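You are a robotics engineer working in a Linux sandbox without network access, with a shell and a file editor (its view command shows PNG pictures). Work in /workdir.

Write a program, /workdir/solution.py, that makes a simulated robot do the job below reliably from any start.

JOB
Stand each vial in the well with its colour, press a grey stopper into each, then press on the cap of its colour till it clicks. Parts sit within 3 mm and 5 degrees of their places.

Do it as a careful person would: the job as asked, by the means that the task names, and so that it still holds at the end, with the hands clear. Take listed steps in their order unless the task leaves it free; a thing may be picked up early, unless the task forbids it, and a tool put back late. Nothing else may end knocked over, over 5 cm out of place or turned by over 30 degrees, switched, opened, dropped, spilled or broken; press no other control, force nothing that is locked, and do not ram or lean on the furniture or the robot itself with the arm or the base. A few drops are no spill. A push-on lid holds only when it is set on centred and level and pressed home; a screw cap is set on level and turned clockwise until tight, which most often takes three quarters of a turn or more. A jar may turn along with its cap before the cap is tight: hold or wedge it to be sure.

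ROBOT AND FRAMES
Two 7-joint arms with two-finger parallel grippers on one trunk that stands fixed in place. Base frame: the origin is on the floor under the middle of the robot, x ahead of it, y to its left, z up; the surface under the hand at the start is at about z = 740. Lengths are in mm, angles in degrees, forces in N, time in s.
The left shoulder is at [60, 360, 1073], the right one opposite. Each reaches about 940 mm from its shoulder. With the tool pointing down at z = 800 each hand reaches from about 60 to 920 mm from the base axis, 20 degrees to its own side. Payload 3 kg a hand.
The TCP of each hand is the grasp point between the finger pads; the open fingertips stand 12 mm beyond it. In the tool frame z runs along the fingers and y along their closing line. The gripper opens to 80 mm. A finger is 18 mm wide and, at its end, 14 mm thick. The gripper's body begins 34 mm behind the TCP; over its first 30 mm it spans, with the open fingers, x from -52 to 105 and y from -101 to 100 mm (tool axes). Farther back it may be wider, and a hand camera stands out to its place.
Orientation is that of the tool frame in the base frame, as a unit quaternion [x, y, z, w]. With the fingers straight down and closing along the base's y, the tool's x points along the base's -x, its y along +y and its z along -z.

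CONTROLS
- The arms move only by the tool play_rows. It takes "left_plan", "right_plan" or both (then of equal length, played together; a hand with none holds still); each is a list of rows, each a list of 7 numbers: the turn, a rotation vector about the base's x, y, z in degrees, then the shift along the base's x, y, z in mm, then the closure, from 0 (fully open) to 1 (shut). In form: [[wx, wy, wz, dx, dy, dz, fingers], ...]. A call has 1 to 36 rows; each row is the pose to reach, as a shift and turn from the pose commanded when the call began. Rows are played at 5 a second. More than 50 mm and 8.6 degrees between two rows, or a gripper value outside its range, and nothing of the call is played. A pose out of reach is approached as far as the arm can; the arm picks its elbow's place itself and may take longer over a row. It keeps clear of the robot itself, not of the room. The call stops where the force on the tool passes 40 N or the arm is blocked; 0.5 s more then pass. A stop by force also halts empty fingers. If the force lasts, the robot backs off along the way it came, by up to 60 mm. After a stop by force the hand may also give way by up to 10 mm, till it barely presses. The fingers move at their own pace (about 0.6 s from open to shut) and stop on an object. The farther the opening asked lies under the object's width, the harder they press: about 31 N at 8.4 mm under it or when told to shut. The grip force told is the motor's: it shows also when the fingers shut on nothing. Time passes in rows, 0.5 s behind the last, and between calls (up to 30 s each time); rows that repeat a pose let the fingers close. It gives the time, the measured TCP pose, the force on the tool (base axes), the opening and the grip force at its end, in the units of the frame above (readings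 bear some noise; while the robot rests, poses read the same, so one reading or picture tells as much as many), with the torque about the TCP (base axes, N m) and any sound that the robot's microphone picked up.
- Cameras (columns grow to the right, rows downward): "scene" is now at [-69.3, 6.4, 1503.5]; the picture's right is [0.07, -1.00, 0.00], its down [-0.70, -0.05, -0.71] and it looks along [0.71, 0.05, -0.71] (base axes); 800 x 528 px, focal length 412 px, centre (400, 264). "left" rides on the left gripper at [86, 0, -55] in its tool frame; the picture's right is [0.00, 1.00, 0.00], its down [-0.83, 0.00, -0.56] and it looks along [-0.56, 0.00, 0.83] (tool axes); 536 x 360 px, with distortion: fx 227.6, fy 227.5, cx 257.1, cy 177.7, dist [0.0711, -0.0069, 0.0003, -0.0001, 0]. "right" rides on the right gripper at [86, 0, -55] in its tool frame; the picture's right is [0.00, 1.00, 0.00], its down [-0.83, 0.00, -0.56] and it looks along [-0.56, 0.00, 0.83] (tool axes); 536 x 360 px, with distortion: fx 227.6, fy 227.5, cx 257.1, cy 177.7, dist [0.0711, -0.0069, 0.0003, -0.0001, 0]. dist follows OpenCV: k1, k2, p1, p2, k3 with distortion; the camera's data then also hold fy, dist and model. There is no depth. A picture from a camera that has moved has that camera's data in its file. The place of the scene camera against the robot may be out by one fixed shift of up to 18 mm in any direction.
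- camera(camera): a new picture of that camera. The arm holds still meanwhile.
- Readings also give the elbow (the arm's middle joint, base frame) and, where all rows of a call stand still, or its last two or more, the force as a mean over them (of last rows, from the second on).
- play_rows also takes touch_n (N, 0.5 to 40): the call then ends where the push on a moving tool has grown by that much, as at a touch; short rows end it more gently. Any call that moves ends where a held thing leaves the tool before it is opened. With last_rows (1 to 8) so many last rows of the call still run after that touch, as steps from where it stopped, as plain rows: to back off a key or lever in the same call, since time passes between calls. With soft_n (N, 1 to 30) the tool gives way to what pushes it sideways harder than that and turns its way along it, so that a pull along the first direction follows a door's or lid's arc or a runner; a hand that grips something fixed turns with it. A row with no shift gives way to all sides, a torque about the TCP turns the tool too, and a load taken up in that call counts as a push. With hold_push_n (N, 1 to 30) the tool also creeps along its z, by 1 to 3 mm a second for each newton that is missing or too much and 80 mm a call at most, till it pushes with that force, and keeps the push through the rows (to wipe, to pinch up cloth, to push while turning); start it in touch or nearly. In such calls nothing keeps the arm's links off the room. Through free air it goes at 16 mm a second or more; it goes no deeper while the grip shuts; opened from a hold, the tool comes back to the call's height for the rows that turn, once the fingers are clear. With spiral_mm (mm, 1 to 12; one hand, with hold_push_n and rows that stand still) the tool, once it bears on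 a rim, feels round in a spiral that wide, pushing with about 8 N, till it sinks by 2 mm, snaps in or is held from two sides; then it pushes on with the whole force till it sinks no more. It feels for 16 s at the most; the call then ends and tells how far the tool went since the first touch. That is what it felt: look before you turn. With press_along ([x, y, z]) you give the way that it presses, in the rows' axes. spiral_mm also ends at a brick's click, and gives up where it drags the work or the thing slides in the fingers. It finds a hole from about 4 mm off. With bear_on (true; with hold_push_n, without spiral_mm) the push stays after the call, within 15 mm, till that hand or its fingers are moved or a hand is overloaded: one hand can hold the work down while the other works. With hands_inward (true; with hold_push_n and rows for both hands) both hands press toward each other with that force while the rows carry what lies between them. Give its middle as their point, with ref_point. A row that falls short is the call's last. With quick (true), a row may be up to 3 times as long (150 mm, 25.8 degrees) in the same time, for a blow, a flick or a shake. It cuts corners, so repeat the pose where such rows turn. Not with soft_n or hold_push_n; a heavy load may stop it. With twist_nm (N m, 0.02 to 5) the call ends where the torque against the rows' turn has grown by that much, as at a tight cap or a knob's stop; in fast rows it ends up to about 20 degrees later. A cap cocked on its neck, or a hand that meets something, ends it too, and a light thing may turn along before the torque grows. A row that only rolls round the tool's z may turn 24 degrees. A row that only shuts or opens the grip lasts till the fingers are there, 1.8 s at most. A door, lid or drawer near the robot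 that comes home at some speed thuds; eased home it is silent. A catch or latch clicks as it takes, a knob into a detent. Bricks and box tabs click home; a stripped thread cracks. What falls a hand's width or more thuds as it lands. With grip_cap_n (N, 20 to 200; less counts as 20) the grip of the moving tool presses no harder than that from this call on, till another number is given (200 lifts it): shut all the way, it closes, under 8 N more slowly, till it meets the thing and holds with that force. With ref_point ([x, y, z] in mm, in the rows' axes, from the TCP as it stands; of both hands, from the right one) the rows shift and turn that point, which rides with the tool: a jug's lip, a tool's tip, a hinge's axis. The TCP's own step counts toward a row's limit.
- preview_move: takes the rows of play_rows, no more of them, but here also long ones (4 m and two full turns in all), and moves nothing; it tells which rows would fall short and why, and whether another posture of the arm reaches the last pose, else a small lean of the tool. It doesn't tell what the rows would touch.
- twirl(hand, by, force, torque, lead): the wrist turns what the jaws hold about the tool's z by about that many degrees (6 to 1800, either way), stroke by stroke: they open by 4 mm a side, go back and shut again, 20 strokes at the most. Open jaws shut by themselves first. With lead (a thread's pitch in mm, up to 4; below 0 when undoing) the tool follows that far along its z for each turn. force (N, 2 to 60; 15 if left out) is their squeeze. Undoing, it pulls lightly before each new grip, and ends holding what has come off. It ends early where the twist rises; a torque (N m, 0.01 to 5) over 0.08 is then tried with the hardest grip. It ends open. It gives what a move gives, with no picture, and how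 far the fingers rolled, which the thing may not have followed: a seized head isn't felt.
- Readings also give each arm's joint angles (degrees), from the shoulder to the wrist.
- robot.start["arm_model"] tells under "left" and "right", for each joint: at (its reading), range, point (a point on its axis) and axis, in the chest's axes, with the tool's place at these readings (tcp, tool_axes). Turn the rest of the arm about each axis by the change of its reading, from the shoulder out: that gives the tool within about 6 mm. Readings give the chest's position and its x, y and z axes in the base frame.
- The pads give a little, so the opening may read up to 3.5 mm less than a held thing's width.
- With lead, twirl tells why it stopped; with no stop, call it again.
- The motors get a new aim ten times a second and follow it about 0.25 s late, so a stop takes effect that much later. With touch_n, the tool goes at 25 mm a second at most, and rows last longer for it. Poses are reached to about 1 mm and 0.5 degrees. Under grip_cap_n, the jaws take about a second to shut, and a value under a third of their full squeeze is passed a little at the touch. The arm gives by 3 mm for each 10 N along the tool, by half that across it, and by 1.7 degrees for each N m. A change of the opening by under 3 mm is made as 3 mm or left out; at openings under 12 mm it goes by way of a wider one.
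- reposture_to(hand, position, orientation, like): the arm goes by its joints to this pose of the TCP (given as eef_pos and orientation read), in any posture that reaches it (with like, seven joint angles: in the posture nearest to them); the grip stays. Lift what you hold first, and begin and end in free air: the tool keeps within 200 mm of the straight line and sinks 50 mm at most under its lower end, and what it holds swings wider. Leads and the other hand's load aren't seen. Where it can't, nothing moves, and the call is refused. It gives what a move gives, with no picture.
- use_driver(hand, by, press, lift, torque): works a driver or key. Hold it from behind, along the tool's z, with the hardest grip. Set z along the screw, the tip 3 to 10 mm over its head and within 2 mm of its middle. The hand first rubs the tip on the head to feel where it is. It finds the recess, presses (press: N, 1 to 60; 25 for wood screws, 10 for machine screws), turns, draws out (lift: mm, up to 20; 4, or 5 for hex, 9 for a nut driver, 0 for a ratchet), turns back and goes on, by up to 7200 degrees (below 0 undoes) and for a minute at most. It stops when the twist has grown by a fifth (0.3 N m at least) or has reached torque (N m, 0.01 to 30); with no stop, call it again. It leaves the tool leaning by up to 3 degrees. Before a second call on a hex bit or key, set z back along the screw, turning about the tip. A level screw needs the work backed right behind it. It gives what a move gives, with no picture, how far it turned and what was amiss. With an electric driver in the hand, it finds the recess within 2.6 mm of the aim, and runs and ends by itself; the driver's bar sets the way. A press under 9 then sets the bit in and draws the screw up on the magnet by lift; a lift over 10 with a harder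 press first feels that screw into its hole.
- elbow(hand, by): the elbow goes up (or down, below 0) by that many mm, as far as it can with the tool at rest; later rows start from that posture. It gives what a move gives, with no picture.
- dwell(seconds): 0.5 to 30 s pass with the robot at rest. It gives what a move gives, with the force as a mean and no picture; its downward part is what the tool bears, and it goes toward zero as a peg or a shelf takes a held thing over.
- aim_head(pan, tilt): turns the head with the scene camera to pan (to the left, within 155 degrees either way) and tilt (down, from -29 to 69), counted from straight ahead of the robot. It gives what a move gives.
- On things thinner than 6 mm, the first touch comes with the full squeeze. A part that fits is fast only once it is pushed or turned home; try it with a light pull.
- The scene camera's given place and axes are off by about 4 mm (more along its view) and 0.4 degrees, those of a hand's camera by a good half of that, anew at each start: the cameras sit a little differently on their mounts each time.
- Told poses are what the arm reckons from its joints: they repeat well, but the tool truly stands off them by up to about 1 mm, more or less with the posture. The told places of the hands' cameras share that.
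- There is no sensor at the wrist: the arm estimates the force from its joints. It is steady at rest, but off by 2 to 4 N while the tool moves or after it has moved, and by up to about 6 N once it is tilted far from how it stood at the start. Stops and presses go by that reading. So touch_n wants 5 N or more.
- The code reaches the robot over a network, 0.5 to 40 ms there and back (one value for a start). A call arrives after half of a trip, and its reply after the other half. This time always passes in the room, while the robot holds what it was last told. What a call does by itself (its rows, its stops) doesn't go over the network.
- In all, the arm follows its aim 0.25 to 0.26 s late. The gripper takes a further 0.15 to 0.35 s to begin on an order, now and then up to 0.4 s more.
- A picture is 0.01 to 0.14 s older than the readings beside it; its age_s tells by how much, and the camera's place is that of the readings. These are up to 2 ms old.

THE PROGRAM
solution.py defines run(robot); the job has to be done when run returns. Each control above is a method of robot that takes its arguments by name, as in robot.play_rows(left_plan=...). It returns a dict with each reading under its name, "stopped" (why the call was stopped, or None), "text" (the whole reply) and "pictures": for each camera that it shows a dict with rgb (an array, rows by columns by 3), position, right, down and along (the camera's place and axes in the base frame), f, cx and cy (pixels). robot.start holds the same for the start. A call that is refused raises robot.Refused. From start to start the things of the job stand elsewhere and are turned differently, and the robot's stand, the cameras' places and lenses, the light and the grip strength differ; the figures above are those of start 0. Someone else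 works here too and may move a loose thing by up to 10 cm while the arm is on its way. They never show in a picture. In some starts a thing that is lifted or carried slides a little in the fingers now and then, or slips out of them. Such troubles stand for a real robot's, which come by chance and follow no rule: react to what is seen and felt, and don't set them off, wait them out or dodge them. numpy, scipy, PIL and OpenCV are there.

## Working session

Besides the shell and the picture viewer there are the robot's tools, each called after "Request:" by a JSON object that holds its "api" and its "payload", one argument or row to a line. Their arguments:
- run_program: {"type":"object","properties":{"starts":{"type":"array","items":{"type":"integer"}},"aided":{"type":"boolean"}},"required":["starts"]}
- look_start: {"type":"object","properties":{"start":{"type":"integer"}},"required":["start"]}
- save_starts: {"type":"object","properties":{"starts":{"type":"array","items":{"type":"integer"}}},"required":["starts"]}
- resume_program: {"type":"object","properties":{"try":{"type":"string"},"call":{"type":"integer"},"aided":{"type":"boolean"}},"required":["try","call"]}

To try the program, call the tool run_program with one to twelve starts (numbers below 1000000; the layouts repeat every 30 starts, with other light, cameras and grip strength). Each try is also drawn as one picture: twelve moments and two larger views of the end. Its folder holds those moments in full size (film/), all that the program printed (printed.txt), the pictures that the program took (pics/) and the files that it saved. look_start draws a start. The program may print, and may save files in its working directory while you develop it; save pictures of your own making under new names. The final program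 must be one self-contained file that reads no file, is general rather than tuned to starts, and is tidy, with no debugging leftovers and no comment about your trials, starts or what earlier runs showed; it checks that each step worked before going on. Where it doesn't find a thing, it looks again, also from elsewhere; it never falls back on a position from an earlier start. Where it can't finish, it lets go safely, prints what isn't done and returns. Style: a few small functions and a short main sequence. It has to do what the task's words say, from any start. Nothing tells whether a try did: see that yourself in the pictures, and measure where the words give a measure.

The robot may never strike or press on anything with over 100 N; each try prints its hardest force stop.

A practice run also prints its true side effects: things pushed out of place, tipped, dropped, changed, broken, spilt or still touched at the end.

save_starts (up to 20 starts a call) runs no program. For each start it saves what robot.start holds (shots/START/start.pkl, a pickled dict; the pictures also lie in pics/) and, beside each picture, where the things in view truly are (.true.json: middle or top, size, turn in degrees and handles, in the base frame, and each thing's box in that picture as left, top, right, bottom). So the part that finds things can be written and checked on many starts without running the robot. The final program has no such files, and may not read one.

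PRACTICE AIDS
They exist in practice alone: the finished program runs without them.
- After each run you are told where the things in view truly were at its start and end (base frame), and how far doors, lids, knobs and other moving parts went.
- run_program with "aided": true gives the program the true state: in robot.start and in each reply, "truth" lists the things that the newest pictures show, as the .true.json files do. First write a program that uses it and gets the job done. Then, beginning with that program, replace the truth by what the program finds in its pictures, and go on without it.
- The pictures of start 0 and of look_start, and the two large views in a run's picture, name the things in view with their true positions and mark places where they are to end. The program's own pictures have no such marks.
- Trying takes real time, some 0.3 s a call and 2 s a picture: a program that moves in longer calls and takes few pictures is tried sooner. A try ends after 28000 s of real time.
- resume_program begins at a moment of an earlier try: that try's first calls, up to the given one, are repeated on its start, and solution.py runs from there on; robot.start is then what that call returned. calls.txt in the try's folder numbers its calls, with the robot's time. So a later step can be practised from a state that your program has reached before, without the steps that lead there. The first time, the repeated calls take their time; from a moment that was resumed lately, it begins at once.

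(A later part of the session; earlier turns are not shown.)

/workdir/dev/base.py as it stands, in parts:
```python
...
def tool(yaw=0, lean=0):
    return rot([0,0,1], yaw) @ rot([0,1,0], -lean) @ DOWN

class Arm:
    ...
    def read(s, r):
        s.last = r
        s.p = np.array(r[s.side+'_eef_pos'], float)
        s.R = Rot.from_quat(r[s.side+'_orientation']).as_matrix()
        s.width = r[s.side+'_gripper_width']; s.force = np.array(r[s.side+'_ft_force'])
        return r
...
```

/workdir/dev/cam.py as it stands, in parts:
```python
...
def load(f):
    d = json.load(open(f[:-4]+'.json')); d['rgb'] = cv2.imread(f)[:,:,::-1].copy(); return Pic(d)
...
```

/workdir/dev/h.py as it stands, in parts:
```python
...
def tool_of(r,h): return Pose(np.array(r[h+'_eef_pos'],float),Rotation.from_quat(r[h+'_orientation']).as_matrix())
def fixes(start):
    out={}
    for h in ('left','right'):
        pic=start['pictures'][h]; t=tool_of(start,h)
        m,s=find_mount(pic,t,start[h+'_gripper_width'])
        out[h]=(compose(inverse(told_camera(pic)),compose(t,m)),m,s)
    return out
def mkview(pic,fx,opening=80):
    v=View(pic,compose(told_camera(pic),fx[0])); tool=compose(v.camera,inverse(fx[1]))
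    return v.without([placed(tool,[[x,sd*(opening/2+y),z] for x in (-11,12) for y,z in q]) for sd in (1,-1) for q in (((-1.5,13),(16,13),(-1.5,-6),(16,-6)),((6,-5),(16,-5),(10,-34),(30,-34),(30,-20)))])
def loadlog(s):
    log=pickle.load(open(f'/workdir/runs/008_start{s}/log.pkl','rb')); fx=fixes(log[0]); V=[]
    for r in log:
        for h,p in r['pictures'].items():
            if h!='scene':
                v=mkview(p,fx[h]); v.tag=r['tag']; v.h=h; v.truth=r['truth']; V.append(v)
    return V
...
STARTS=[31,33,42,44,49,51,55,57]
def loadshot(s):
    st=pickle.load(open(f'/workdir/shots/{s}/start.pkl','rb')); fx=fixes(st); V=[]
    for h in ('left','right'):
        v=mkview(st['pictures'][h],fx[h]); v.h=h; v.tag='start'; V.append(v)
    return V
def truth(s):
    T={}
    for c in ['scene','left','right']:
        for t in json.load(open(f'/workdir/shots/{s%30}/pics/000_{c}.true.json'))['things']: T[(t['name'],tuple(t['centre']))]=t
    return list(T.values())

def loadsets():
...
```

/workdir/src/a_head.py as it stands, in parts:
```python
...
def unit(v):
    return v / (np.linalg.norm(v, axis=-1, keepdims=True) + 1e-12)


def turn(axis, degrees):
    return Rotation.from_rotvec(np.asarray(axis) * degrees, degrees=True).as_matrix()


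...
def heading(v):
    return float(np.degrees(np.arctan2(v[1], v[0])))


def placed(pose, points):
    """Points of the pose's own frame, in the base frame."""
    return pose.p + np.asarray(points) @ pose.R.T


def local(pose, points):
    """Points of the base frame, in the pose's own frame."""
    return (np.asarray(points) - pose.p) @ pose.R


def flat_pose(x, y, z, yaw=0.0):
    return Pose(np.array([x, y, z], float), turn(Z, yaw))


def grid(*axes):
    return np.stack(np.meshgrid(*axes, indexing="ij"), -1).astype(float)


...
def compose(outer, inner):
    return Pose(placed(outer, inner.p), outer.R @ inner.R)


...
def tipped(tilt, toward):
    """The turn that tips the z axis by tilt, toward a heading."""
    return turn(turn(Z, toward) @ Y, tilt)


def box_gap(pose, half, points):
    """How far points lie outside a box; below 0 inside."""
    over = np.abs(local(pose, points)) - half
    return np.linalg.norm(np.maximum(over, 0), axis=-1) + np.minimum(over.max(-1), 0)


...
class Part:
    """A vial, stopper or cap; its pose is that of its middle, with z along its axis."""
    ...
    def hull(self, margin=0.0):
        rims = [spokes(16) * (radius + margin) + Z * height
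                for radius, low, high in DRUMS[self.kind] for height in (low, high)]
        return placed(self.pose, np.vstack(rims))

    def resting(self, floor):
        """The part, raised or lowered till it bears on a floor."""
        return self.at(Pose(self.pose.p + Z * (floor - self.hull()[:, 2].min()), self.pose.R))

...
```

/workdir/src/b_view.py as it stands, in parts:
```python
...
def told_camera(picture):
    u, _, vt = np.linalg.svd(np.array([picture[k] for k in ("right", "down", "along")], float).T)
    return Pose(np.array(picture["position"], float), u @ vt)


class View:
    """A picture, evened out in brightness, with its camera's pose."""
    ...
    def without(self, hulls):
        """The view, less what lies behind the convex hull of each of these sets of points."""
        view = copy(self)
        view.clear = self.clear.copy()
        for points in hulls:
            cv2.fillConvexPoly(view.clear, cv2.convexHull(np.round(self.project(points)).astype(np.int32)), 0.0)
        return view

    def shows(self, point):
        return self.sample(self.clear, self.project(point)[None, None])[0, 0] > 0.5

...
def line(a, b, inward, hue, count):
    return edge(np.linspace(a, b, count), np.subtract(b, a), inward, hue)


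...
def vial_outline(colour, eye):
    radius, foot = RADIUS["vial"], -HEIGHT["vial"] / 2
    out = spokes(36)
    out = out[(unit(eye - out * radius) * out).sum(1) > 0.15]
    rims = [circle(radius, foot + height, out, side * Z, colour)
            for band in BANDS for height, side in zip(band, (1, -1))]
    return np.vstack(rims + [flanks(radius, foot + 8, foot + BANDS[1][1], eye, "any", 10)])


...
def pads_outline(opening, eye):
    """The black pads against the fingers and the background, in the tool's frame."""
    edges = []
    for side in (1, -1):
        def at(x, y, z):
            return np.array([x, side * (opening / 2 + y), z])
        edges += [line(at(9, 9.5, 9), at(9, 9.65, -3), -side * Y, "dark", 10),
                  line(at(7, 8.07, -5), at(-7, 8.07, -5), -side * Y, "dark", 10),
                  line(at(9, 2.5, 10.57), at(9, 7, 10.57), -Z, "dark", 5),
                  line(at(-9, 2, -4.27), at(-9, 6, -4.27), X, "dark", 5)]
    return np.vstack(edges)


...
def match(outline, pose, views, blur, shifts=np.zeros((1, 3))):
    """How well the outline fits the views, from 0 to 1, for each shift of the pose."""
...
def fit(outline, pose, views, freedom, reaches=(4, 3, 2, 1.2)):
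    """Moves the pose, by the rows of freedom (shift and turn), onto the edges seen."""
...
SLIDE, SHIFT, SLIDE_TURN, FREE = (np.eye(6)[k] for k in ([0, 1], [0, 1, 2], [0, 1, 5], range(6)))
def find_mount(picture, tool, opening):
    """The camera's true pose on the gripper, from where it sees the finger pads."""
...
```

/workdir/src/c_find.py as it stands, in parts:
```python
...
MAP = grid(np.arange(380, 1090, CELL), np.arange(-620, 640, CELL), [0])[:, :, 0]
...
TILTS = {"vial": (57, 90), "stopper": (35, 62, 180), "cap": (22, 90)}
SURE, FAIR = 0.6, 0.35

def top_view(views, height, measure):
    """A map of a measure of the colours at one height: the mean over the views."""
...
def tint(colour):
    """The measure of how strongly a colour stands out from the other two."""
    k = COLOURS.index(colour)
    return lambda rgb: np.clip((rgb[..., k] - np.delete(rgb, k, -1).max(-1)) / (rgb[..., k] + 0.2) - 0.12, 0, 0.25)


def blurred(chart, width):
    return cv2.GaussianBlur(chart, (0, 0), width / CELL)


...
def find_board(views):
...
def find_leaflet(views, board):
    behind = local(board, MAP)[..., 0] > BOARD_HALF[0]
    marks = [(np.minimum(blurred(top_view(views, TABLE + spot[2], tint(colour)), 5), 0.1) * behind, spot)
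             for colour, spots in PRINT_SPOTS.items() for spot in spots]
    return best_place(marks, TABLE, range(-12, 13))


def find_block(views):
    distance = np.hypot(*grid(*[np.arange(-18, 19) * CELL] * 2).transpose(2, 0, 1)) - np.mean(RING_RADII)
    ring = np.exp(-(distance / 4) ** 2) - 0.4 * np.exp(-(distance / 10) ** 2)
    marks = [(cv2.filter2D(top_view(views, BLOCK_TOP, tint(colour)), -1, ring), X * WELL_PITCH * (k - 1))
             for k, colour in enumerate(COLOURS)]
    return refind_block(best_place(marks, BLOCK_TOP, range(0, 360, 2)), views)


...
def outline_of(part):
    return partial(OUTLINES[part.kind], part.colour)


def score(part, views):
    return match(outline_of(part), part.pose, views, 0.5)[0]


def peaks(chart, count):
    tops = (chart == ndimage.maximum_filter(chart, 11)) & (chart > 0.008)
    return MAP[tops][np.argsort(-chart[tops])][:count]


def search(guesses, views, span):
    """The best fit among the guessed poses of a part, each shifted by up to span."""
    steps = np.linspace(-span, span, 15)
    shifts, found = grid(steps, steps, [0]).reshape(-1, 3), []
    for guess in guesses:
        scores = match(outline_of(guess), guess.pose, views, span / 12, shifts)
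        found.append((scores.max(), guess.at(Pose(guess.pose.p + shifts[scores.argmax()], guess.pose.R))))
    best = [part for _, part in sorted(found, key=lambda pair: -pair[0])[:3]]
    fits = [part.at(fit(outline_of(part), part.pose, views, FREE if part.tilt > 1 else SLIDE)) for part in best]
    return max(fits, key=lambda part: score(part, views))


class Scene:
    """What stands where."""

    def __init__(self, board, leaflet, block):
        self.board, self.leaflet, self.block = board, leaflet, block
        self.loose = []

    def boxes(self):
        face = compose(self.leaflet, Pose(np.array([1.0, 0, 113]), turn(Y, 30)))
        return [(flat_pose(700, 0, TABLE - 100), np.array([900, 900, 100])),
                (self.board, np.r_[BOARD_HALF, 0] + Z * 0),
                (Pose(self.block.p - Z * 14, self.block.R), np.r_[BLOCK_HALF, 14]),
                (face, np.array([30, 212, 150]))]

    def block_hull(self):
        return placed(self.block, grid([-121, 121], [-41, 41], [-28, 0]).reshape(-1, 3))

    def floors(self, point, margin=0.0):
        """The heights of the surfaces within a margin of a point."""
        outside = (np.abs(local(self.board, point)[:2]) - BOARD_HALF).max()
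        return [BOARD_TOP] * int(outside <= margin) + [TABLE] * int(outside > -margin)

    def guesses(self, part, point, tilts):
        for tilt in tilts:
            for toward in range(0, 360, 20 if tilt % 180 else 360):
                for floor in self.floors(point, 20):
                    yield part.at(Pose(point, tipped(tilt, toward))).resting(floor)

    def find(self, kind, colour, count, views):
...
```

Request:
{"api": "run_program", "payload": {
  "starts": [60,64,85,87],
  "aided": true
}}

```text
start 60: the program ran to its end; ended at 41 s after 37 calls; force stops 0; side effects: none; picture: runs/009_start60/film.png
truly, at the start (base frame, mm): capping block middle [651.0, -14.0, 763.0], turned -95.0 degrees; red label vial middle [754.0, 268.0, 796.0], turned -166.0 degrees; green label vial middle [602.0, 261.0, 796.0], turned -60.0 degrees; blue label vial middle [744.0, 453.0, 796.0], turned 167.0 degrees; vial stopper middle [737.0, -255.0, 755.0], turned -2.0 degrees; vial stopper middle [598.0, -176.0, 755.0], turned 7.0 degrees; vial stopper middle [599.0, -235.0, 755.0], turned -38.0 degrees; red vial cap middle [606.0, -306.0, 754.0], turned -159.0 degrees; green vial cap middle [747.0, 77.0, 756.0], turned 124.0 degrees; blue vial cap middle [681.0, -183.0, 756.0], turned 87.0 degrees; vial kit board middle [624.0, 81.0, 744.0], turned -92.0 degrees; vial leaflet middle [902.0, 87.0, 873.0], turned -89.0 degrees
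truly, at the end (base frame, mm): capping block middle [651.0, -14.0, 763.0], turned -95.0 degrees; red label vial middle [754.0, 268.0, 796.0], turned -166.0 degrees; green label vial middle [602.0, 261.0, 796.0], turned -60.0 degrees; blue label vial middle [744.0, 453.0, 796.0], turned 167.0 degrees; vial stopper middle [737.0, -255.0, 755.0], turned -2.0 degrees; vial stopper middle [598.0, -176.0, 755.0], turned 7.0 degrees; vial stopper middle [599.0, -235.0, 755.0], turned -38.0 degrees; red vial cap middle [606.0, -306.0, 754.0], turned -159.0 degrees; green vial cap middle [747.0, 77.0, 756.0], turned 124.0 degrees; blue vial cap middle [681.0, -183.0, 756.0], turned 87.0 degrees; vial kit board middle [624.0, 81.0, 744.0], turned -92.0 degrees

start 64: the program ran to its end; ended at 41 s after 37 calls; force stops 0; side effects: none; picture: runs/009_start64/film.png
truly, at the start (base frame, mm): capping block middle [672.0, 9.0, 763.0], turned -90.0 degrees; red label vial middle [791.0, 74.0, 796.0], turned 45.0 degrees; green label vial middle [883.0, 291.0, 764.0], turned 94.0 degrees; blue label vial middle [782.0, 350.0, 796.0], turned -35.0 degrees; vial stopper middle [747.0, -359.0, 755.0], turned -5.0 degrees; vial stopper middle [798.0, -227.0, 755.0], turned -23.0 degrees; vial stopper middle [655.0, -316.0, 755.0], turned 48.0 degrees; red vial cap middle [796.0, -301.0, 756.0], turned -116.0 degrees; green vial cap middle [779.0, -46.0, 756.0], turned -105.0 degrees; blue vial cap middle [616.0, -167.0, 756.0], turned -173.0 degrees; vial kit board middle [672.0, 9.0, 744.0], turned -90.0 degrees
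truly, at the end (base frame, mm): capping block middle [672.0, 9.0, 763.0], turned -90.0 degrees; red label vial middle [791.0, 74.0, 796.0], turned 45.0 degrees; green label vial middle [883.0, 291.0, 764.0], turned 94.0 degrees; blue label vial middle [782.0, 350.0, 796.0], turned -35.0 degrees; vial stopper middle [747.0, -359.0, 755.0], turned -5.0 degrees; vial stopper middle [798.0, -227.0, 755.0], turned -23.0 degrees; vial stopper middle [655.0, -316.0, 755.0], turned 48.0 degrees; red vial cap middle [796.0, -301.0, 756.0], turned -116.0 degrees; green vial cap middle [779.0, -46.0, 756.0], turned -105.0 degrees; blue vial cap middle [616.0, -167.0, 756.0], turned -173.0 degrees; vial kit board middle [672.0, 9.0, 744.0], turned -90.0 degrees

start 85: the program ran to its end; ended at 46 s after 37 calls; force stops 0; side effects: none; picture: runs/009_start85/film.png
truly, at the start (base frame, mm): capping block middle [613.0, 78.0, 763.0], turned 0.0 degrees; red label vial middle [748.0, -17.0, 796.0], turned -99.0 degrees; green label vial middle [636.0, 263.0, 796.0], turned -84.0 degrees; blue label vial middle [575.0, 350.0, 796.0], turned 163.0 degrees; vial stopper middle [684.0, -247.0, 755.0], turned 149.0 degrees; vial stopper middle [582.0, -394.0, 752.0], turned 70.0 degrees; vial stopper middle [614.0, -319.0, 755.0], turned -78.0 degrees; red vial cap middle [760.0, -301.0, 754.0], turned 41.0 degrees; green vial cap middle [630.0, -138.0, 756.0], turned -67.0 degrees; blue vial cap middle [679.0, -394.0, 756.0], turned 45.0 degrees; vial kit board middle [616.0, -9.0, 744.0], turned -91.0 degrees
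truly, at the end (base frame, mm): capping block middle [613.0, 78.0, 763.0], turned 0.0 degrees; red label vial middle [748.0, -17.0, 796.0], turned -99.0 degrees; green label vial middle [636.0, 263.0, 796.0], turned -84.0 degrees; blue label vial middle [575.0, 350.0, 796.0], turned 163.0 degrees; vial stopper middle [684.0, -247.0, 755.0], turned 149.0 degrees; vial stopper middle [582.0, -394.0, 752.0], turned 70.0 degrees; vial stopper middle [614.0, -319.0, 755.0], turned -78.0 degrees; red vial cap middle [760.0, -301.0, 754.0], turned 41.0 degrees; green vial cap middle [630.0, -138.0, 756.0], turned -67.0 degrees; blue vial cap middle [679.0, -394.0, 756.0], turned 45.0 degrees; vial kit board middle [616.0, -9.0, 744.0], turned -91.0 degrees

start 87: the program ran to its end; ended at 46 s after 37 calls; force stops 0; side effects: none; picture: runs/009_start87/film.png
truly, at the start (base frame, mm): capping block middle [697.0, 57.0, 763.0], turned -120.0 degrees; red label vial middle [754.0, 244.0, 796.0], turned 15.0 degrees; green label vial middle [620.0, 282.0, 796.0], turned 46.0 degrees; blue label vial middle [599.0, 370.0, 796.0], turned -70.0 degrees; vial stopper middle [608.0, -166.0, 755.0], turned -67.0 degrees; vial stopper middle [570.0, -347.0, 752.0], turned -114.0 degrees; vial stopper middle [595.0, -282.0, 755.0], turned 80.0 degrees; red vial cap middle [675.0, -296.0, 756.0], turned -43.0 degrees; green vial cap middle [776.0, -120.0, 753.0], turned -82.0 degrees; blue vial cap middle [672.0, -202.0, 756.0], turned -89.0 degrees; vial kit board middle [622.0, 39.0, 744.0], turned -89.0 degrees
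truly, at the end (base frame, mm): capping block middle [697.0, 57.0, 763.0], turned -120.0 degrees; red label vial middle [754.0, 244.0, 796.0], turned 15.0 degrees; green label vial middle [620.0, 282.0, 796.0], turned 46.0 degrees; blue label vial middle [599.0, 370.0, 796.0], turned -70.0 degrees; vial stopper middle [608.0, -166.0, 755.0], turned -67.0 degrees; vial stopper middle [570.0, -347.0, 752.0], turned -114.0 degrees; vial stopper middle [595.0, -282.0, 755.0], turned 80.0 degrees; red vial cap middle [675.0, -296.0, 756.0], turned -43.0 degrees; green vial cap middle [776.0, -120.0, 753.0], turned -82.0 degrees; blue vial cap middle [672.0, -202.0, 756.0], turned -89.0 degrees; vial kit board middle [622.0, 39.0, 744.0], turned -89.0 degrees
```

```bash
cd /workdir; cat >> dev/h.py <<'E'
def load9(s):
    log=pickle.load(open(f'/workdir/runs/009_start{s}/log.pkl','rb')); fx=fixes(log[0]); V=[]
    for r in log[1:]:
        for h,p in r['pictures'].items():
            v=mkview(p,fx[h]); v.tag=r['tag']; v.h=h; v.tool=Pose(*r['tool']); v.joints=r['joints']; v.told=told_camera(p); v.fx=fx[h]; v.age=p.get('age_s'); V.append(v)
    return V
E
cat > t17.py <<'E'
exec(open('dev/h.py').read())
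ST=np.eye(6)[[0,1,2,5]]
for s in (60,64,85,87):
    V=load9(s); blk=find_block(V[:6]); o=partial(block_outline,None)
    print('==',s,blk.p)
    for h in ('left','right'):
        for v in V[6:]:
            if v.h!=h: continue
            p=fit(o,blk,[v],ST); q=fit(o,blk,[v],SLIDE_TURN)
            print(h,v.tag,'4dof',p.p-blk.p,round(heading(p.R[:,0])-heading(blk.R[:,0]),2),'3dof',(q.p-blk.p)[:2],'tool',(v.tool.p-blk.p)[:2].round(1),'camoff',local(v.tool,v.told.p),np.array(v.joints)[[2,4,6]])
E
python t17.py
```

```text
== 60 [651.52 -14.43 777.  ]
left roll 940 4dof [ 1.01 -1.04  0.18] 0.09 3dof [ 1.   -1.11] tool [-0.2  0.7] camoff [ 84.01  -0.17 -54.43] [ 19.6 -13.7 -50.3]
left roll 940 4dof [ 0.28 -0.38 -0.45] 0.07 3dof [ 0.13 -0.29] tool [-1.3  0.9] camoff [ 84.64  -1.7  -54.  ] [ 9.5 -6.3  6.6]
left roll 940 4dof [-0.36  0.32 -0.03] -0.09 3dof [-0.37  0.31] tool [-0.  -0.2] camoff [ 86.16  -1.26 -54.27] [-0.4  0.3 61.8]
left roll 880 4dof [-1.03  0.16 -0.48] -0.04 3dof [-1.24  0.07] tool [-0.1  0.5] camoff [ 86.6   -1.02 -53.95] [-0.4  0.4 62.1]
left roll 880 4dof [ 0.35  0.37 -0.33] 0.14 3dof [0.18 0.41] tool [-1.2  0.4] camoff [ 84.74  -1.22 -54.4 ] [10.2 -8.8  7.3]
left roll 880 4dof [ 1.56 -0.58  0.19] 0.1 3dof [ 1.56 -0.68] tool [-0.6  0.6] camoff [ 84.18   0.26 -54.58] [ 20.9 -17.3 -47.8]
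right roll 940 4dof [-0.15  0.32 -0.18] -0.09 3dof [-0.22  0.36] tool [-0.1  0.8] camoff [ 86.16  -1.08 -54.09] [13.  -8.6 65.7]
right roll 940 4dof [-0.9   0.03 -0.56] -0.17 3dof [-1.08 -0.04] tool [-0.9  0.5] camoff [ 86.46  -0.32 -53.77] [ 22.7 -14.6   8.7]
right roll 940 4dof [-1.19 -0.3  -0.52] -0.17 3dof [-1.19 -0.55] tool [-0.2  0.1] camoff [ 86.4    0.67 -54.  ] [ 32.2 -21.6 -47.3]
right roll 880 4dof [-1.39 -0.27 -0.63] -0.09 3dof [-1.4  -0.62] tool [-0.7  0.3] camoff [ 86.03   0.79 -53.92] [ 29.7 -24.1 -45.6]
right roll 880 4dof [-1.05  0.5  -0.36] -0.03 3dof [-1.2   0.44] tool [-0.1  0.2] camoff [ 86.42   0.16 -53.86] [ 20.  -16.4  10.2]
right roll 880 4dof [-0.23  0.29 -0.5 ] -0.09 3dof [-0.45  0.42] tool [-0.3  0.3] camoff [ 85.99  -0.81 -53.62] [ 8.9 -6.9 64.5]
== 64 [671.49   9.87 777.  ]
left roll 940 4dof [-0.53  1.27 -0.67] -0.6 3dof [-0.54  1.53] tool [ 0.5 -0.5] camoff [ 87.13   0.05 -54.13] [ 15.2 -10.6 -54.3]
left roll 940 4dof [-0.22  0.63 -1.4 ] -0.52 3dof [-0.67  0.8 ] tool [ 0.6 -1.2] camoff [ 86.21   1.04 -54.13] [ 5.2 -3.6  2.1]
left roll 940 4dof [ 0.58 -0.26 -0.87] -0.76 3dof [ 0.29 -0.39] tool [0.2 0.1] camoff [ 85.44   0.9  -53.92] [-4.7  3.3 58. ]
left roll 880 4dof [ 0.7   0.13 -1.05] -0.73 3dof [ 0.23 -0.01] tool [ 0.7 -1.3] camoff [ 85.38   1.17 -54.36] [-4.2  3.5 57.7]
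left roll 880 4dof [-0.45  0.61 -1.41] -0.87 3dof [-1.02  0.68] tool [ 0.2 -1.6] camoff [ 86.35   1.39 -54.03] [ 4.9 -4.1  2. ]
left roll 880 4dof [-0.88  1.42 -1.83] -0.68 3dof [-0.84  2.28] tool [ 0.8 -0.5] camoff [ 86.9    0.01 -54.1 ] [ 15.7 -13.3 -52.7]
right roll 940 4dof [0.47 0.07 0.57] -0.4 3dof [ 0.65 -0.01] tool [ 0.5 -0.9] camoff [ 85.65   0.5  -54.21] [12.6 -9.1 66. ]
right roll 940 4dof [ 0.82 -1.18  0.3 ] -0.49 3dof [ 0.92 -1.14] tool [ 1.1 -1.4] camoff [ 84.74   0.18 -54.02] [ 22.4 -15.7   9.2]
right roll 940 4dof [ 1.99 -1.29 -0.2 ] -0.43 3dof [ 2.   -1.36] tool [0.1 0. ] camoff [ 84.98  -0.73 -53.98] [ 31.6 -23.3 -46.7]
right roll 880 4dof [ 1.81 -1.17 -0.19] -0.37 3dof [ 1.79 -1.28] tool [ 0.9 -1.2] camoff [ 85.07  -0.53 -54.16] [ 29.5 -25.2 -45.5]
right roll 880 4dof [ 0.56 -1.17  0.15] -0.42 3dof [ 0.63 -1.15] tool [ 0.5 -1. ] camoff [ 85.02   0.3  -54.  ] [ 19.9 -16.4  10.5]
right roll 880 4dof [ 0.18 -0.05 -0.05] -0.48 3dof [ 0.16 -0.04] tool [ 0. -1.] camoff [ 85.52   0.72 -54.03] [ 8.7 -7.4 64.9]
== 85 [611.86  77.59 777.  ]
left roll 940 4dof [2.43 1.66 0.51] 0.09 3dof [2.44 1.46] tool [1.  0.4] camoff [ 84.97   0.96 -54.48] [ 18.5  -9.1 -56.9]
left roll 940 4dof [0.21 0.75 0.12] 0.05 3dof [0.25 0.72] tool [ 0.8 -0.2] camoff [ 84.44  -0.11 -54.13] [ 9.9 -4.4 -0.3]
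left roll 940 4dof [-0.23 -1.8   0.45] 0.04 3dof [-0.1  -1.74] tool [0.9 1. ] camoff [ 85.48  -1.27 -54.12] [ 1.3 -0.4 57.2]
left roll 880 4dof [ 0.04 -1.56  0.2 ] 0.08 3dof [ 0.14 -1.5 ] tool [0.7 0.1] camoff [ 85.23  -1.14 -54.19] [ 1.1 -1.2 57.8]
left roll 880 4dof [ 0.39  0.77 -0.02] 0.14 3dof [0.39 0.77] tool [2.2 0.4] camoff [ 84.11  -0.45 -54.29] [11.7 -7.6  1.9]
left roll 880 4dof [2.58 1.47 0.04] 0.1 3dof [2.58 1.45] tool [0.8 0.2] camoff [ 84.95   0.82 -54.46] [ 21.8 -15.5 -52.8]
right roll 940 4dof [0.71 0.84 0.04] -0.05 3dof [0.72 0.83] tool [ 0.4 -0.7] camoff [ 85.25  -0.28 -53.77] [ 17.8 -12.6  75.1]
right roll 940 4dof [-0.32  0.11 -0.41] 0.03 3dof [-0.43  0.03] tool [0.6 0.8] camoff [ 86.17  -0.34 -53.91] [ 27.  -19.4  19.1]
right roll 940 4dof [ 0.26 -1.14 -0.32] -0.07 3dof [ 0.25 -1.28] tool [1.6 0.2] camoff [ 85.68  -0.18 -54.18] [ 37.8 -27.7 -36.9]
right roll 880 4dof [ 0.04 -1.17 -0.4 ] -0.04 3dof [ 0.   -1.39] tool [0.6 1.4] camoff [ 86.23   0.03 -54.03] [ 35.1 -30.1 -35.2]
right roll 880 4dof [-0.2  -0.03 -0.37] -0.08 3dof [-0.36 -0.14] tool [ 1.3 -0.5] camoff [ 85.87  -0.5  -54.13] [ 25.7 -21.6  20.5]
right roll 880 4dof [0.62 0.81 0.01] -0.03 3dof [0.62 0.8 ] tool [1.2 0.7] camoff [ 85.61  -0.65 -54.06] [ 14.3 -11.9  75.1]
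== 87 [696.17  57.44 777.  ]
left roll 940 4dof [-0.47 -0.17 -0.43] 0.1 3dof [-0.46 -0.01] tool [ 1.4 -0.4] camoff [ 86.38  -1.08 -53.97] [ 17.5 -11.8 -57.8]
left roll 940 4dof [-0.14 -0.25 -0.22] 0.02 3dof [-0.22 -0.21] tool [ 0.  -0.8] camoff [ 86.45   0.39 -54.45] [ 7.3 -4.9 -1.6]
left roll 940 4dof [-0.01 -0.24 -0.34] -0.04 3dof [-0.12 -0.3 ] tool [ 2.  -0.4] camoff [ 86.28   1.08 -54.22] [-2.8  1.8 54.5]
left roll 880 4dof [ 0.06 -0.28 -0.42] 0.02 3dof [-0.15 -0.35] tool [ 0.4 -0.9] camoff [ 86.     0.98 -54.3 ] [-2.4  2.2 54. ]
left roll 880 4dof [-0.64 -0.35 -0.82] 0.05 3dof [-1.02 -0.16] tool [ 1.1 -0.2] camoff [ 86.65   0.05 -54.47] [ 8.3 -6.9 -0.9]
left roll 880 4dof [-0.63 -0.31 -0.41] 0.12 3dof [-0.7  -0.17] tool [ 0.6 -0.3] camoff [ 86.23  -0.68 -54.33] [ 18.9 -15.9 -55.7]
right roll 940 4dof [-0.1   0.73 -0.12] -0.06 3dof [-0.12  0.76] tool [ 0.6 -2.8] camoff [ 86.2    0.65 -54.13] [12.1 -9.8 67.4]
right roll 940 4dof [ 0.27 -0.3   0.58] -0.1 3dof [ 0.45 -0.19] tool [0.2 0.5] camoff [ 85.25   0.47 -54.55] [ 20.9 -17.2  10.8]
right roll 940 4dof [ 0.88 -0.5  -0.02] 0.02 3dof [ 0.88 -0.5 ] tool [0.  0.1] camoff [ 85.    -0.04 -54.1 ] [ 29.4 -24.2 -46.1]
right roll 880 4dof [ 0.56 -0.54 -0.33] 0.05 3dof [ 0.57 -0.7 ] tool [ 1.2 -0.5] camoff [ 85.     0.26 -54.2 ] [ 27.8 -25.4 -45.5]
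right roll 880 4dof [ 0.14 -0.3  -0.02] 0.01 3dof [ 0.14 -0.31] tool [ 0.6 -0.1] camoff [ 85.39   0.41 -53.89] [ 19.8 -17.8  10.9]
right roll 880 4dof [-0.19  0.72 -0.19] -0.02 3dof [-0.26  0.77] tool [ 1.8 -0.4] camoff [ 86.33   0.25 -54.03] [ 9.  -8.2 67.3]
```

```bash
cd /workdir; cat > t17.py <<'E'
exec(open('dev/h.py').read())
ST=np.eye(6)[[0,1,2,5]]
for s in (60,64,85,87):
    V=load9(s); blk=find_block(V[:6]); o=partial(block_outline,None)
    print('==',s,blk.p)
    for h in ('left','right'):
        vs=[v for v in V if v.h==h]
        # told.p - tool.p = R m + s
        A=np.vstack([np.c_[v.tool.R,np.eye(3)] for v in vs]); b=np.concatenate([v.told.p-v.tool.p for v in vs])
        x=np.linalg.lstsq(A,b,rcond=None)[0]
        rr=np.array([Rotation.from_matrix((vs[0].tool.R.T@vs[0].told.R).T@v.tool.R.T@v.told.R).as_rotvec(degrees=True) for v in vs])
        print(h,'m',x[:3],'s',x[3:],'res',(A@x-b).reshape(-1,3).std(0),'rot spread',rr.std(0),'mount',vs[0].fx[1].p)
        out=[]
        for v in vs[3:]:
            w=copy(v); w.camera=compose(v.tool,v.fx[1])
            a=fit(o,blk,[w],ST).p-blk.p
            w.camera=v.told; c=fit(o,blk,[w],ST).p-blk.p
            out.append(np.r_[a,c])
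        print(np.array(out))
E
python t17.py
```

```text
== 60 [651.52 -14.43 777.  ]
left m [ 85.48   0.09 -53.45] s [-0.05 -1.48  0.86] res [0.19 0.21 0.24] rot spread [0.02 0.05 0.05] mount [ 88.4    1.02 -53.39]
[[-0.24  0.57  0.06 -1.35 -3.75  1.03]
 [-0.43  0.2  -0.06  1.49 -3.75  0.47]
 [ 0.1   0.24 -0.08  3.15 -0.39  0.88]
 [-0.15  0.31 -0.19  2.47 -0.51  0.43]
 [-0.71  0.42 -0.4   1.51 -3.01  0.57]
 [-0.36  0.94 -0.06 -0.76 -3.3   1.07]]
right m [ 85.53  -0.01 -55.97] s [-0.74 -0.58 -2.1 ] res [0.18 0.15 0.27] rot spread [0.07 0.07 0.08] mount [ 88.5    2.22 -54.61]
[[-0.65  0.53 -0.41  0.38 -3.15 -0.81]
 [-0.7  -0.16 -0.37  2.37 -1.23 -1.17]
 [ 0.11 -0.19 -0.52  1.56  1.91 -1.15]
 [-0.23 -0.43 -0.44  1.41  1.93 -1.26]
 [-0.81  0.16 -0.26  2.25 -0.82 -0.95]
 [-0.62  0.69 -0.3   0.29 -3.21 -1.14]]
== 64 [671.49   9.87 777.  ]
left m [ 85.88   0.09 -54.72] s [ 0.03  1.08 -0.57] res [0.11 0.16 0.14] rot spread [0.04 0.05 0.07] mount [ 87.63   2.65 -52.86]
[[ 0.15  0.33 -0.62 -1.85 -0.35  0.79]
 [-0.08  0.75 -1.24  0.51 -1.3   0.1 ]
 [-0.31 -0.31 -0.58  2.62 -0.58  0.59]
 [-0.08  0.08 -1.12  2.72 -0.18  0.41]
 [-0.36  0.32 -1.17  0.28 -1.3   0.07]
 [ 0.15  0.35 -1.37 -2.17 -0.2  -0.38]]
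right m [ 85.63  -0.13 -53.94] s [0.47 0.65 0.15] res [0.11 0.08 0.09] rot spread [0.07 0.04 0.04] mount [ 88.32  -0.02 -52.08]
[[ 0.82 -0.05  0.17  3.59 -0.96  2.37]
 [ 0.66 -0.93  0.34  3.28  1.    2.13]
 [ 0.27 -0.69  0.25  1.33  1.94  1.61]
 [ 0.67 -1.   -0.12  1.17  2.04  1.65]
 [ 0.35 -0.85  0.09  3.06  0.95  1.97]
 [ 0.4  -0.47 -0.21  3.3  -1.09  1.76]]
== 85 [611.86  77.59 777.  ]
left m [ 85.64   0.03 -54.54] s [ 0.93 -0.75 -0.27] res [0.09 0.22 0.13] rot spread [0.05 0.06 0.04] mount [ 88.58  -0.89 -57.93]
[[ 1.01  0.82  0.35  2.92 -2.3  -3.31]
 [-0.12  0.22  0.18  3.88 -0.9  -3.66]
 [-0.1  -0.67  0.27  2.98  0.56 -3.46]
 [ 0.2  -0.37  0.15  3.36  0.7  -3.7 ]
 [ 0.07  0.66 -0.01  3.99 -0.97 -3.82]
 [ 0.83  0.85 -0.14  2.93 -2.48 -3.77]]
right m [ 85.55  -0.1  -54.39] s [-0.05 -0.46 -0.32] res [0.2  0.17 0.22] rot spread [0.07 0.04 0.04] mount [ 87.73   0.06 -53.36]
[[ 0.18  0.83  0.37  2.07 -0.86  0.79]
 [ 0.18  0.   -0.29  1.83  0.44  0.35]
 [ 0.76 -0.52 -0.09  1.07  0.91  0.37]
 [ 0.9  -0.61 -0.32  0.79  0.85  0.34]
 [ 0.16  0.24 -0.21  1.91  0.34  0.4 ]
 [ 0.37  0.8  -0.07  2.03 -0.83  0.72]]
== 87 [696.17  57.44 777.  ]
left m [ 85.63   0.02 -54.93] s [-0.84  0.61 -0.58] res [0.17 0.07 0.18] rot spread [0.05 0.03 0.06] mount [ 89.46   0.39 -51.59]
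[[ 0.6   0.32 -0.38 -0.25 -3.11  2.2 ]
 [-0.36 -0.3  -0.51  2.53 -1.53  2.39]
 [-0.04 -1.16 -0.54  2.44  1.42  2.27]
 [-0.27 -1.22 -0.75  2.53  1.38  2.17]
 [-0.33 -0.31 -1.05  2.01 -1.65  1.8 ]
 [ 0.26  0.17 -0.68 -0.42 -3.28  2.2 ]]
right m [ 85.66  -0.14 -55.15] s [-0.22  0.73 -1.04] res [0.17 0.16 0.34] rot spread [0.05 0.04 0.04] mount [ 88.61   0.22 -55.01]
[[ 0.71  0.34 -0.08  2.47 -0.65 -1.12]
 [ 0.1  -0.42  0.18  2.75  1.23 -0.44]
 [ 0.19 -0.79  0.13  0.8   2.41 -1.03]
 [ 0.3  -0.91 -0.22  0.49  2.36 -1.34]
 [-0.1  -0.36  0.19  2.61  1.24 -1.03]
 [ 0.41  0.32 -0.17  2.36 -0.69 -1.2 ]]
```

```bash
cd /workdir; cat > t18.py <<'E'
exec(open('dev/h.py').read())
L=[pickle.load(open(f'shots/{s}/start.pkl','rb')) for s in range(12)]+[pickle.load(open(f'runs/008_start{s}/log.pkl','rb'))[0] for s in STARTS[:4]]+[pickle.load(open(f'runs/009_start{s}/log.pkl','rb'))[0] for s in (60,64,85,87)]
for st in L:
    fx=fixes(st)
    print(*[(fx[h][1].p.round(1),local(tool_of(st,h),told_camera(st['pictures'][h]).p).round(1),round(fx[h][2],2)) for h in ('left','right')])
E
python t18.py | sed 's/array//g; s/np.float64//g'
```

```text
(([ 85.6,   1.4, -54.5]), ([ 84.6,  -0.2, -54.5]), (0.8)) (([ 86.1,   0.6, -53.4]), ([ 85.1,  -0.4, -54. ]), (0.72))
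(([ 81.1,  -0.9, -50.7]), ([ 85.1,  -0.1, -53.8]), (0.85)) (([ 84.8,   1.6, -51.6]), ([ 85.5,  -0.9, -54. ]), (0.73))
(([ 84.8,   0.8, -51.2]), ([ 85.6,   1. , -54.6]), (0.72)) (([ 84.2,  -3.1, -53.6]), ([ 85. ,   0.5, -53.9]), (0.79))
(([ 87.5,  -1.2, -54.8]), ([ 84.8,   1.3, -54.2]), (0.75)) (([ 88. ,   2.7, -56. ]), ([ 85. ,   0.2, -53.8]), (0.82))
(([ 87.3,  -0.4, -54.5]), ([ 86.8,   1. , -54.2]), (0.77)) (([ 85.7,   1.5, -51.6]), ([ 85.5,   0.9, -54. ]), (0.72))
(([ 87.1,   1.1, -57.5]), ([ 84.9,  -0.4, -54.1]), (0.73)) (([ 84.8,   1.1, -53.1]), ([ 85.4,  -0.5, -54.1]), (0.72))
(([ 83.9,   0.8, -50.3]), ([ 85.9,  -1.2, -54.3]), (0.75)) (([ 84.9,   0.8, -55.5]), ([ 86.2,  -0.5, -54. ]), (0.72))
(([ 86.7,   2.2, -52.6]), ([ 85.9,  -1.1, -54.4]), (0.8)) (([ 83.5,   1.4, -50.7]), ([ 86.1,  -0.3, -53.7]), (0.71))
(([ 83.5,   0.2, -51.8]), ([ 86.6,  -0.3, -54.4]), (0.73)) (([ 84.8,  -1. , -56.8]), ([ 86.2,   0.1, -54. ]), (0.71))
(([ 90.3,   0.7, -56.9]), ([ 86.5,   0.4, -54.1]), (0.78)) (([ 90.7,   1.3, -60.6]), ([ 85.5,   1. , -53.7]), (0.72))
(([ 84.6,  -0.2, -53.7]), ([ 86.7,  -0.5, -54.1]), (0.85)) (([ 83.8,  -2.4, -51.6]), ([ 86.4,   0. , -54.3]), (0.72))
(([ 85.8,  -0.2, -54.5]), ([ 86.6,   0.1, -54.5]), (0.79)) (([ 86.2,   0.6, -54.6]), ([ 86. ,   0.5, -54.3]), (0.86))
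(([ 84.5,  -1.6, -52. ]), ([ 86.6,  -1.1, -54.3]), (0.79)) (([ 85.8,  -0.2, -55.8]), ([ 86.5,   0.1, -54. ]), (0.7))
(([ 82.9,  -3. , -51.4]), ([ 84.9,   1.1, -54.4]), (0.85)) (([ 86.9,  -1.6, -54.2]), ([ 85. ,   0.4, -54.2]), (0.72))
(([ 85. ,  -1.2, -53.1]), ([ 84.7,   0.8, -54.4]), (0.84)) (([ 87. ,   0.2, -53.3]), ([ 85.,   0., -54.]), (0.72))
(([ 88.5,  -0. , -55.8]), ([ 86.8,   0.6, -54.2]), (0.74)) (([ 87.7,   1. , -58.8]), ([ 85.7,   0.6, -54.1]), (0.86))
(([ 88.4,   1. , -53.4]), ([ 85.7,  -1.3, -54.3]), (0.77)) (([ 88.5,   2.2, -54.6]), ([ 86.3,  -0.6, -54. ]), (0.86))
(([ 87.6,   2.6, -52.9]), ([ 86. ,   1.4, -54.3]), (0.73)) (([ 88.3,  -0. , -52.1]), ([ 85.1,   0.6, -53.9]), (0.84))
(([ 88.6,  -0.9, -57.9]), ([ 84.6,  -0.7, -54.1]), (0.81)) (([ 87.7,   0.1, -53.4]), ([ 85.7,  -0.6, -54.1]), (0.74))
(([ 89.5,   0.4, -51.6]), ([ 86.5,   0.6, -54.2]), (0.82)) (([ 88.6,   0.2, -55. ]), ([ 85.7,   0.3, -54. ]), (0.73))
```

```bash
cd /workdir; cat > t17.py <<'E'
exec(open('dev/h.py').read())
ST=np.eye(6)[[0,1,2,5]]
al=[]
for s in (60,64,85,87):
    V=load9(s); blk=find_block(V[:6]); o=partial(block_outline,None)
    for h in ('left','right'):
        vs=[v for v in V if v.h==h][3:]
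        for zz in ('940','880'):
            A=[];b=[];zs=[]
            for v in vs:
                if zz not in v.tag: continue
                w=copy(v); w.camera=compose(v.tool,v.fx[1])
                a=fit(o,blk,[w],ST).p-blk.p
                A.append(np.c_[np.eye(2),v.tool.R[:2,:2]]); b.append(a[:2]); zs.append(a[2])
            A=np.vstack(A); b=np.concatenate(b); x=np.linalg.lstsq(A,b,rcond=None)[0]
            print(s,h,zz,'tool err',x[2:],'z',round(np.mean(zs),2),'res',(A@x-b).std().round(2)); al.append(np.r_[x[2:],np.mean(zs)])
al=np.array(al); print(al[::2].mean(0),al[::2].std(0),al[1::2].mean(0),al[1::2].std(0))
E
python t17.py
```

```text
60 left 940 tool err [ 0.1  -0.31] z -0.03 res 0.09
60 left 880 tool err [ 0.29 -0.34] z -0.21 res 0.1
60 right 940 tool err [ 0.63 -0.17] z -0.43 res 0.08
60 right 880 tool err [0.67 0.16] z -0.33 res 0.05
64 left 940 tool err [0.48 0.17] z -0.81 res 0.2
64 left 880 tool err [0.26 0.01] z -1.22 res 0.1
64 right 940 tool err [0.18 0.31] z 0.26 res 0.25
64 right 880 tool err [0.35 0.02] z -0.08 res 0.01
85 left 940 tool err [1.08 0.08] z 0.27 res 0.07
85 left 880 tool err [ 0.83 -0.  ] z -0.0 res 0.08
85 right 940 tool err [0.82 0.09] z -0.0 res 0.03
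85 right 880 tool err [0.84 0.2 ] z -0.2 res 0.1
87 left 940 tool err [ 0.96 -0.14] z -0.47 res 0.07
87 left 880 tool err [ 0.84 -0.12] z -0.83 res 0.03
87 right 940 tool err [0.45 0.53] z 0.07 res 0.11
87 right 880 tool err [0.61 0.4 ] z -0.07 res 0.04
[ 0.59  0.07 -0.14] [0.33 0.26 0.36] [ 0.59  0.04 -0.37] [0.24 0.21 0.4 ]
```

```bash
cd /workdir
python - <<'E'
s=open('src/b_view.py').read()
a=s.index("        edges += [line(at(9, 9.5"); b=s.index("    return np.vstack(edges)")
s=s[:a]+'''        edges += [line(at(8.4, 9.5, 8.75), at(8.4, 9.65, -3.25), -side * Y, "dark", 10),
                  line(at(6.4, 8.07, -5.25), at(-7.6, 8.07, -5.25), -side * Y, "dark", 10),
                  line(at(8.4, 2.5, 10.32), at(8.4, 7, 10.32), -Z, "dark", 5),
                  line(at(-9.6, 2, -4.52), at(-9.6, 6, -4.52), X, "dark", 5)]
'''+s[b:]
s=s.replace('''(unit(eye - out * radius) * out).sum(1) > 0.15]''','''(unit(eye - out * radius) * out).sum(1) > 0.25]''')
open('src/b_view.py','w').write(s)
s=open('dev/h.py').read()
a=s.index("def fixes"); b=s.index("    return v.without")
s=s[:a]+'''NOM=np.array([85.6,0,-54.1])
def fixes(start):
    out={}
    for h in ('left','right'):
        pic=start['pictures'][h]; t=tool_of(start,h); told=told_camera(pic)
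        m,s=find_mount(pic,t,start[h+'_gripper_width'])
        out[h]=((told.p-placed(t,NOM),t.R.T@told.R),m,s)
    return out
def mkview(pic,fx,opening=80):
    told=told_camera(pic); R=told.R@fx[0][1].T; tool=Pose(told.p-fx[0][0]-R@NOM,R)
    v=View(pic,compose(tool,fx[1]))
'''+s[b:]
open('dev/h.py','w').write(s)
s=open('src/c_find.py').read()
a=s.index("def search(")
s=s[:a]+'''def search(guesses, views, span):
    """The best fit among the guessed poses of a part, each shifted by up to span."""
    steps = np.linspace(-span, span, 15)
    shifts, found = grid(steps, steps, [0]).reshape(-1, 3), []
    for guess in guesses:
        scores = match(outline_of(guess), guess.pose, views, span / 12, shifts)
        found.append((scores.max(), guess.at(Pose(guess.pose.p + shifts[scores.argmax()], guess.pose.R))))
    best = [part for _, part in sorted(found, key=lambda pair: -pair[0])[:3]]
    fits = [part.at(fit(outline_of(part), part.pose, views, FREE if part.tilt % 180 > 1 else SLIDE)) for part in best]
    return max(fits, key=lambda part: score(part, views))


class Scene:
    """What stands where."""

    def __init__(self, board, leaflet, block):
        self.board, self.leaflet, self.block = board, leaflet, block
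        self.loose = []

    def boxes(self):
        face = compose(self.leaflet, Pose(np.array([2.0, 0, 113]), turn(Y, 30)))
        return [(flat_pose(700, 0, TABLE - 100), np.array([900, 900, 100])),
                (Pose(self.board.p - Z * 50, self.board.R), np.r_[BOARD_HALF, 50]),
                (Pose(self.block.p - Z * 14, self.block.R), np.r_[BLOCK_HALF, 14]),
                (face, np.array([30, 212, 152]))]

    def clutter(self):
        """The hulls of the block and of the board's name tag, which could pass for parts."""
        return [placed(self.block, grid([-121, 121], [-41, 41], [-28, 0]).reshape(-1, 3)),
                placed(self.board, grid([-136, -104], [238, 372], [0]).reshape(-1, 3))]

    def off_board(self, points):
        return (np.abs(local(self.board, points)[..., :2]) - BOARD_HALF).max(-1)

    def guesses(self, part, point, tilts):
        outside = self.off_board(point)
        floors = [BOARD_TOP] * int(outside < 25) + [TABLE] * int(outside > -25)
        return [part.at(Pose(point, tipped(tilt, toward))).resting(floor)
                for tilt in tilts for toward in range(0, 360, 20 if tilt % 180 else 360) for floor in floors]

    def seeds(self, part, views, margin):
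        """The spots, within a margin of the board, where the views hint at such a part."""
        height, width = (790, 14) if part.kind == "vial" else (757, 8)
        chart = blurred(top_view(views, height, oddness if part.kind == "stopper" else tint(part.colour)), width)
        points = MAP + Z * height
        ahead, aside = local(self.leaflet, points).transpose(2, 0, 1)[:2]
        free = (ahead < np.where(np.abs(aside) < 212, -70, 100)) & (self.off_board(points) < margin)
        free &= box_gap(*self.boxes()[2], points) > 14
        tops = (chart == ndimage.maximum_filter(chart, 11)) & (chart > 0.002) & free
        return points[tops][np.argsort(-chart[tops])]

    def examine(self, part, seed, views, tilts):
        """The score and the pose of the part near a seed; upright unless a tilt fits better."""
        near = [view for view in views if view.shows(seed)] or views
        span = 42 if part.kind == "vial" else 14
        found = [search(self.guesses(part, seed, kinds), near, span) for kinds in ((0,), tilts) if kinds]
        scores = [score(one, views) - (0.04 if one.tilt > 10 else 1.0) * k for k, one in enumerate(found)]
        return max(scores), found[np.argmax(scores)]

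    def find(self, part, count, views, margin):
        """Looks all over the views for so many loose parts of one kind and colour."""
        seeds = self.seeds(part, views, margin)[:3 * count + 2]
        seeds = sorted(seeds, key=lambda seed: -self.examine(part, seed, views, ())[0])
        found = []
        for seed in seeds:
            if sum(value > SURE for value, _ in found) < count:
                found.append(self.examine(part, seed, views, TILTS[part.kind]))
        parts = []
        for value, one in sorted(found, key=lambda pair: -pair[0]):
            if value > FAIR and all(other.gap(one.pose.p) > 5 for other in parts):
                one.value = value
                parts.append(one)
        return parts
'''
s=s.replace('''def peaks(chart, count):
    tops = (chart == ndimage.maximum_filter(chart, 11)) & (chart > 0.008)
    return MAP[tops][np.argsort(-chart[tops])][:count]


''','').replace("SURE, FAIR = 0.6, 0.35","SURE, FAIR = 0.55, 0.3")
open('src/c_find.py','w').write(s)
E
cat > t12.py <<'E'
exec(open('dev/h.py').read())
sets=[(s,load9(s)[:6]) for s in (60,64,85,87)]+[(s,loadlog(s)[:6]) for s in STARTS]+[(s,loadshot(s)) for s in range(30)]
pickle.dump([(s,[v.__dict__ for v in V]) for s,V in sets],open('v/sets.pkl','wb'))
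E
python t12.py
cat > t13.py <<'E'
exec(open('dev/h.py').read())
a,b=int(sys.argv[1]),int(sys.argv[2])
for s,V in loadsets()[a:b]:
    T=truth(s); t0=time.time()
    b=find_board(V); S=Scene(b,find_leaflet(V,b),find_block(V))
    W=[v.without(S.clutter()) for v in V]; L=[]
    for kind,col,n in [('vial',c,1) for c in COLOURS]+[('cap',c,1) for c in COLOURS]+[('stopper','grey',3)]:
        F=S.find(Part(kind,col,None),n,W,130)
        nm={'vial':col+' label vial','cap':col+' vial cap','stopper':'vial stopper'}[kind]
        out=[]
        for p in F[:n]:
            t=min([t for t in T if t['name']==nm],key=lambda t:np.linalg.norm(p.pose.p-t['centre']))
            e=p.pose.p-t['centre']; bad=np.linalg.norm(e)>5 or abs(p.tilt-t['tilt'])>10
            if bad or t['tilt'] or p.value<0.5: out.append('%s%.2f e%s tilt %d/%d'%('BAD ' if bad else '',p.value,e.round(0),p.tilt,t['tilt']))
        if out or len(F)!=n: L.append(' '.join(map(str,['  ',kind,col,out,'MISSING' if len(F)<n else '',[round(float(x.value),2) for x in F[n:n+2]] or ''])))
        W=[v.without([p.hull(2) for p in F[:n]]) for v in W]
    print('==',s,'%.1fs'%(time.time()-t0)); print('\n'.join(L))
E
python t13.py 0 6 > v/o1 & python t13.py 6 12 > v/o2; wait; cat v/o1 v/o2
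```

```text
== 60 9.6s
   cap red ['0.85 e[ 1. -0. -2.] tilt 26/21']  
== 64 9.7s
   vial red ['0.49 e[-1. -1.  0.] tilt 0/0']  
   vial green ['0.31 e[ 2. -0. -0.] tilt 86/92']  
== 85 13.3s
   vial red ['0.48 e[1. 1. 0.] tilt 0/0']  
   vial blue ['0.47 e[1. 1. 0.] tilt 0/0']  
   cap red ['0.83 e[-0.  1. -1.] tilt 25/22']  
   cap blue ['0.86 e[ 1.  1. -2.] tilt 31/27']  
   stopper grey ['BAD 0.59 e[-216.  259.    5.] tilt 68/0']  [0.53, 0.47]
== 87 8.2s
   cap green ['0.73 e[-1.  1.  0.] tilt 24/19']  
   stopper grey ['BAD 0.55 e[-87.  33.   2.] tilt 66/64']  [0.46]
== 31 8.3s
   cap green ['0.75 e[-1. -1. -2.] tilt 24/20']  
== 33 7.7s
   vial red ['0.59 e[ 1. -1.  0.] tilt 59/59']  
   cap red ['0.86 e[ 1. -1. -4.] tilt 28/25']  
== 42 15.3s
   vial red ['0.46 e[2. 0. 0.] tilt 0/0']  
   stopper grey ['BAD 0.48 e[-191.  486.  -17.] tilt 28/0']  [0.38, 0.36]
== 44 15.8s
   vial green ['BAD 0.56 e[  65. -354.  -19.] tilt 87/0']  [0.5]
   stopper grey ['BAD 0.50 e[-130.  578.  -12.] tilt 53/0']  [0.42, 0.4]
== 49 15.7s
   vial red ['0.59 e[-1.  1. -0.] tilt 62/58']  
   vial green ['0.42 e[-0.  0.  0.] tilt 0/0']  
   vial blue ['0.51 e[-1. -1.  1.] tilt 91/92']  
   stopper grey ['BAD 0.42 e[-171.   27.   -2.] tilt 20/33', 'BAD 0.38 e[183. 139. -18.] tilt 56/0']  [0.38, 0.38]
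== 51 12.2s
   vial red ['0.66 e[-1. -0.  0.] tilt 57/53']  
   stopper grey ['BAD 0.42 e[139. 242.  -2.] tilt 38/0']  [0.39, 0.35]
== 55 8.5s
   cap red ['0.88 e[-1. -1. -3.] tilt 26/22']  
   cap blue ['0.87 e[-1. -1. -1.] tilt 31/27']  
   stopper grey ['BAD 0.50 e[-210.  256.    2.] tilt 84/0']  [0.36, 0.31]
== 57 12.8s
   cap green ['0.78 e[ 1.  1. -2.] tilt 23/19']  
   stopper grey ['BAD 0.42 e[135. 576. -18.] tilt 47/0']  [0.39, 0.39]
```

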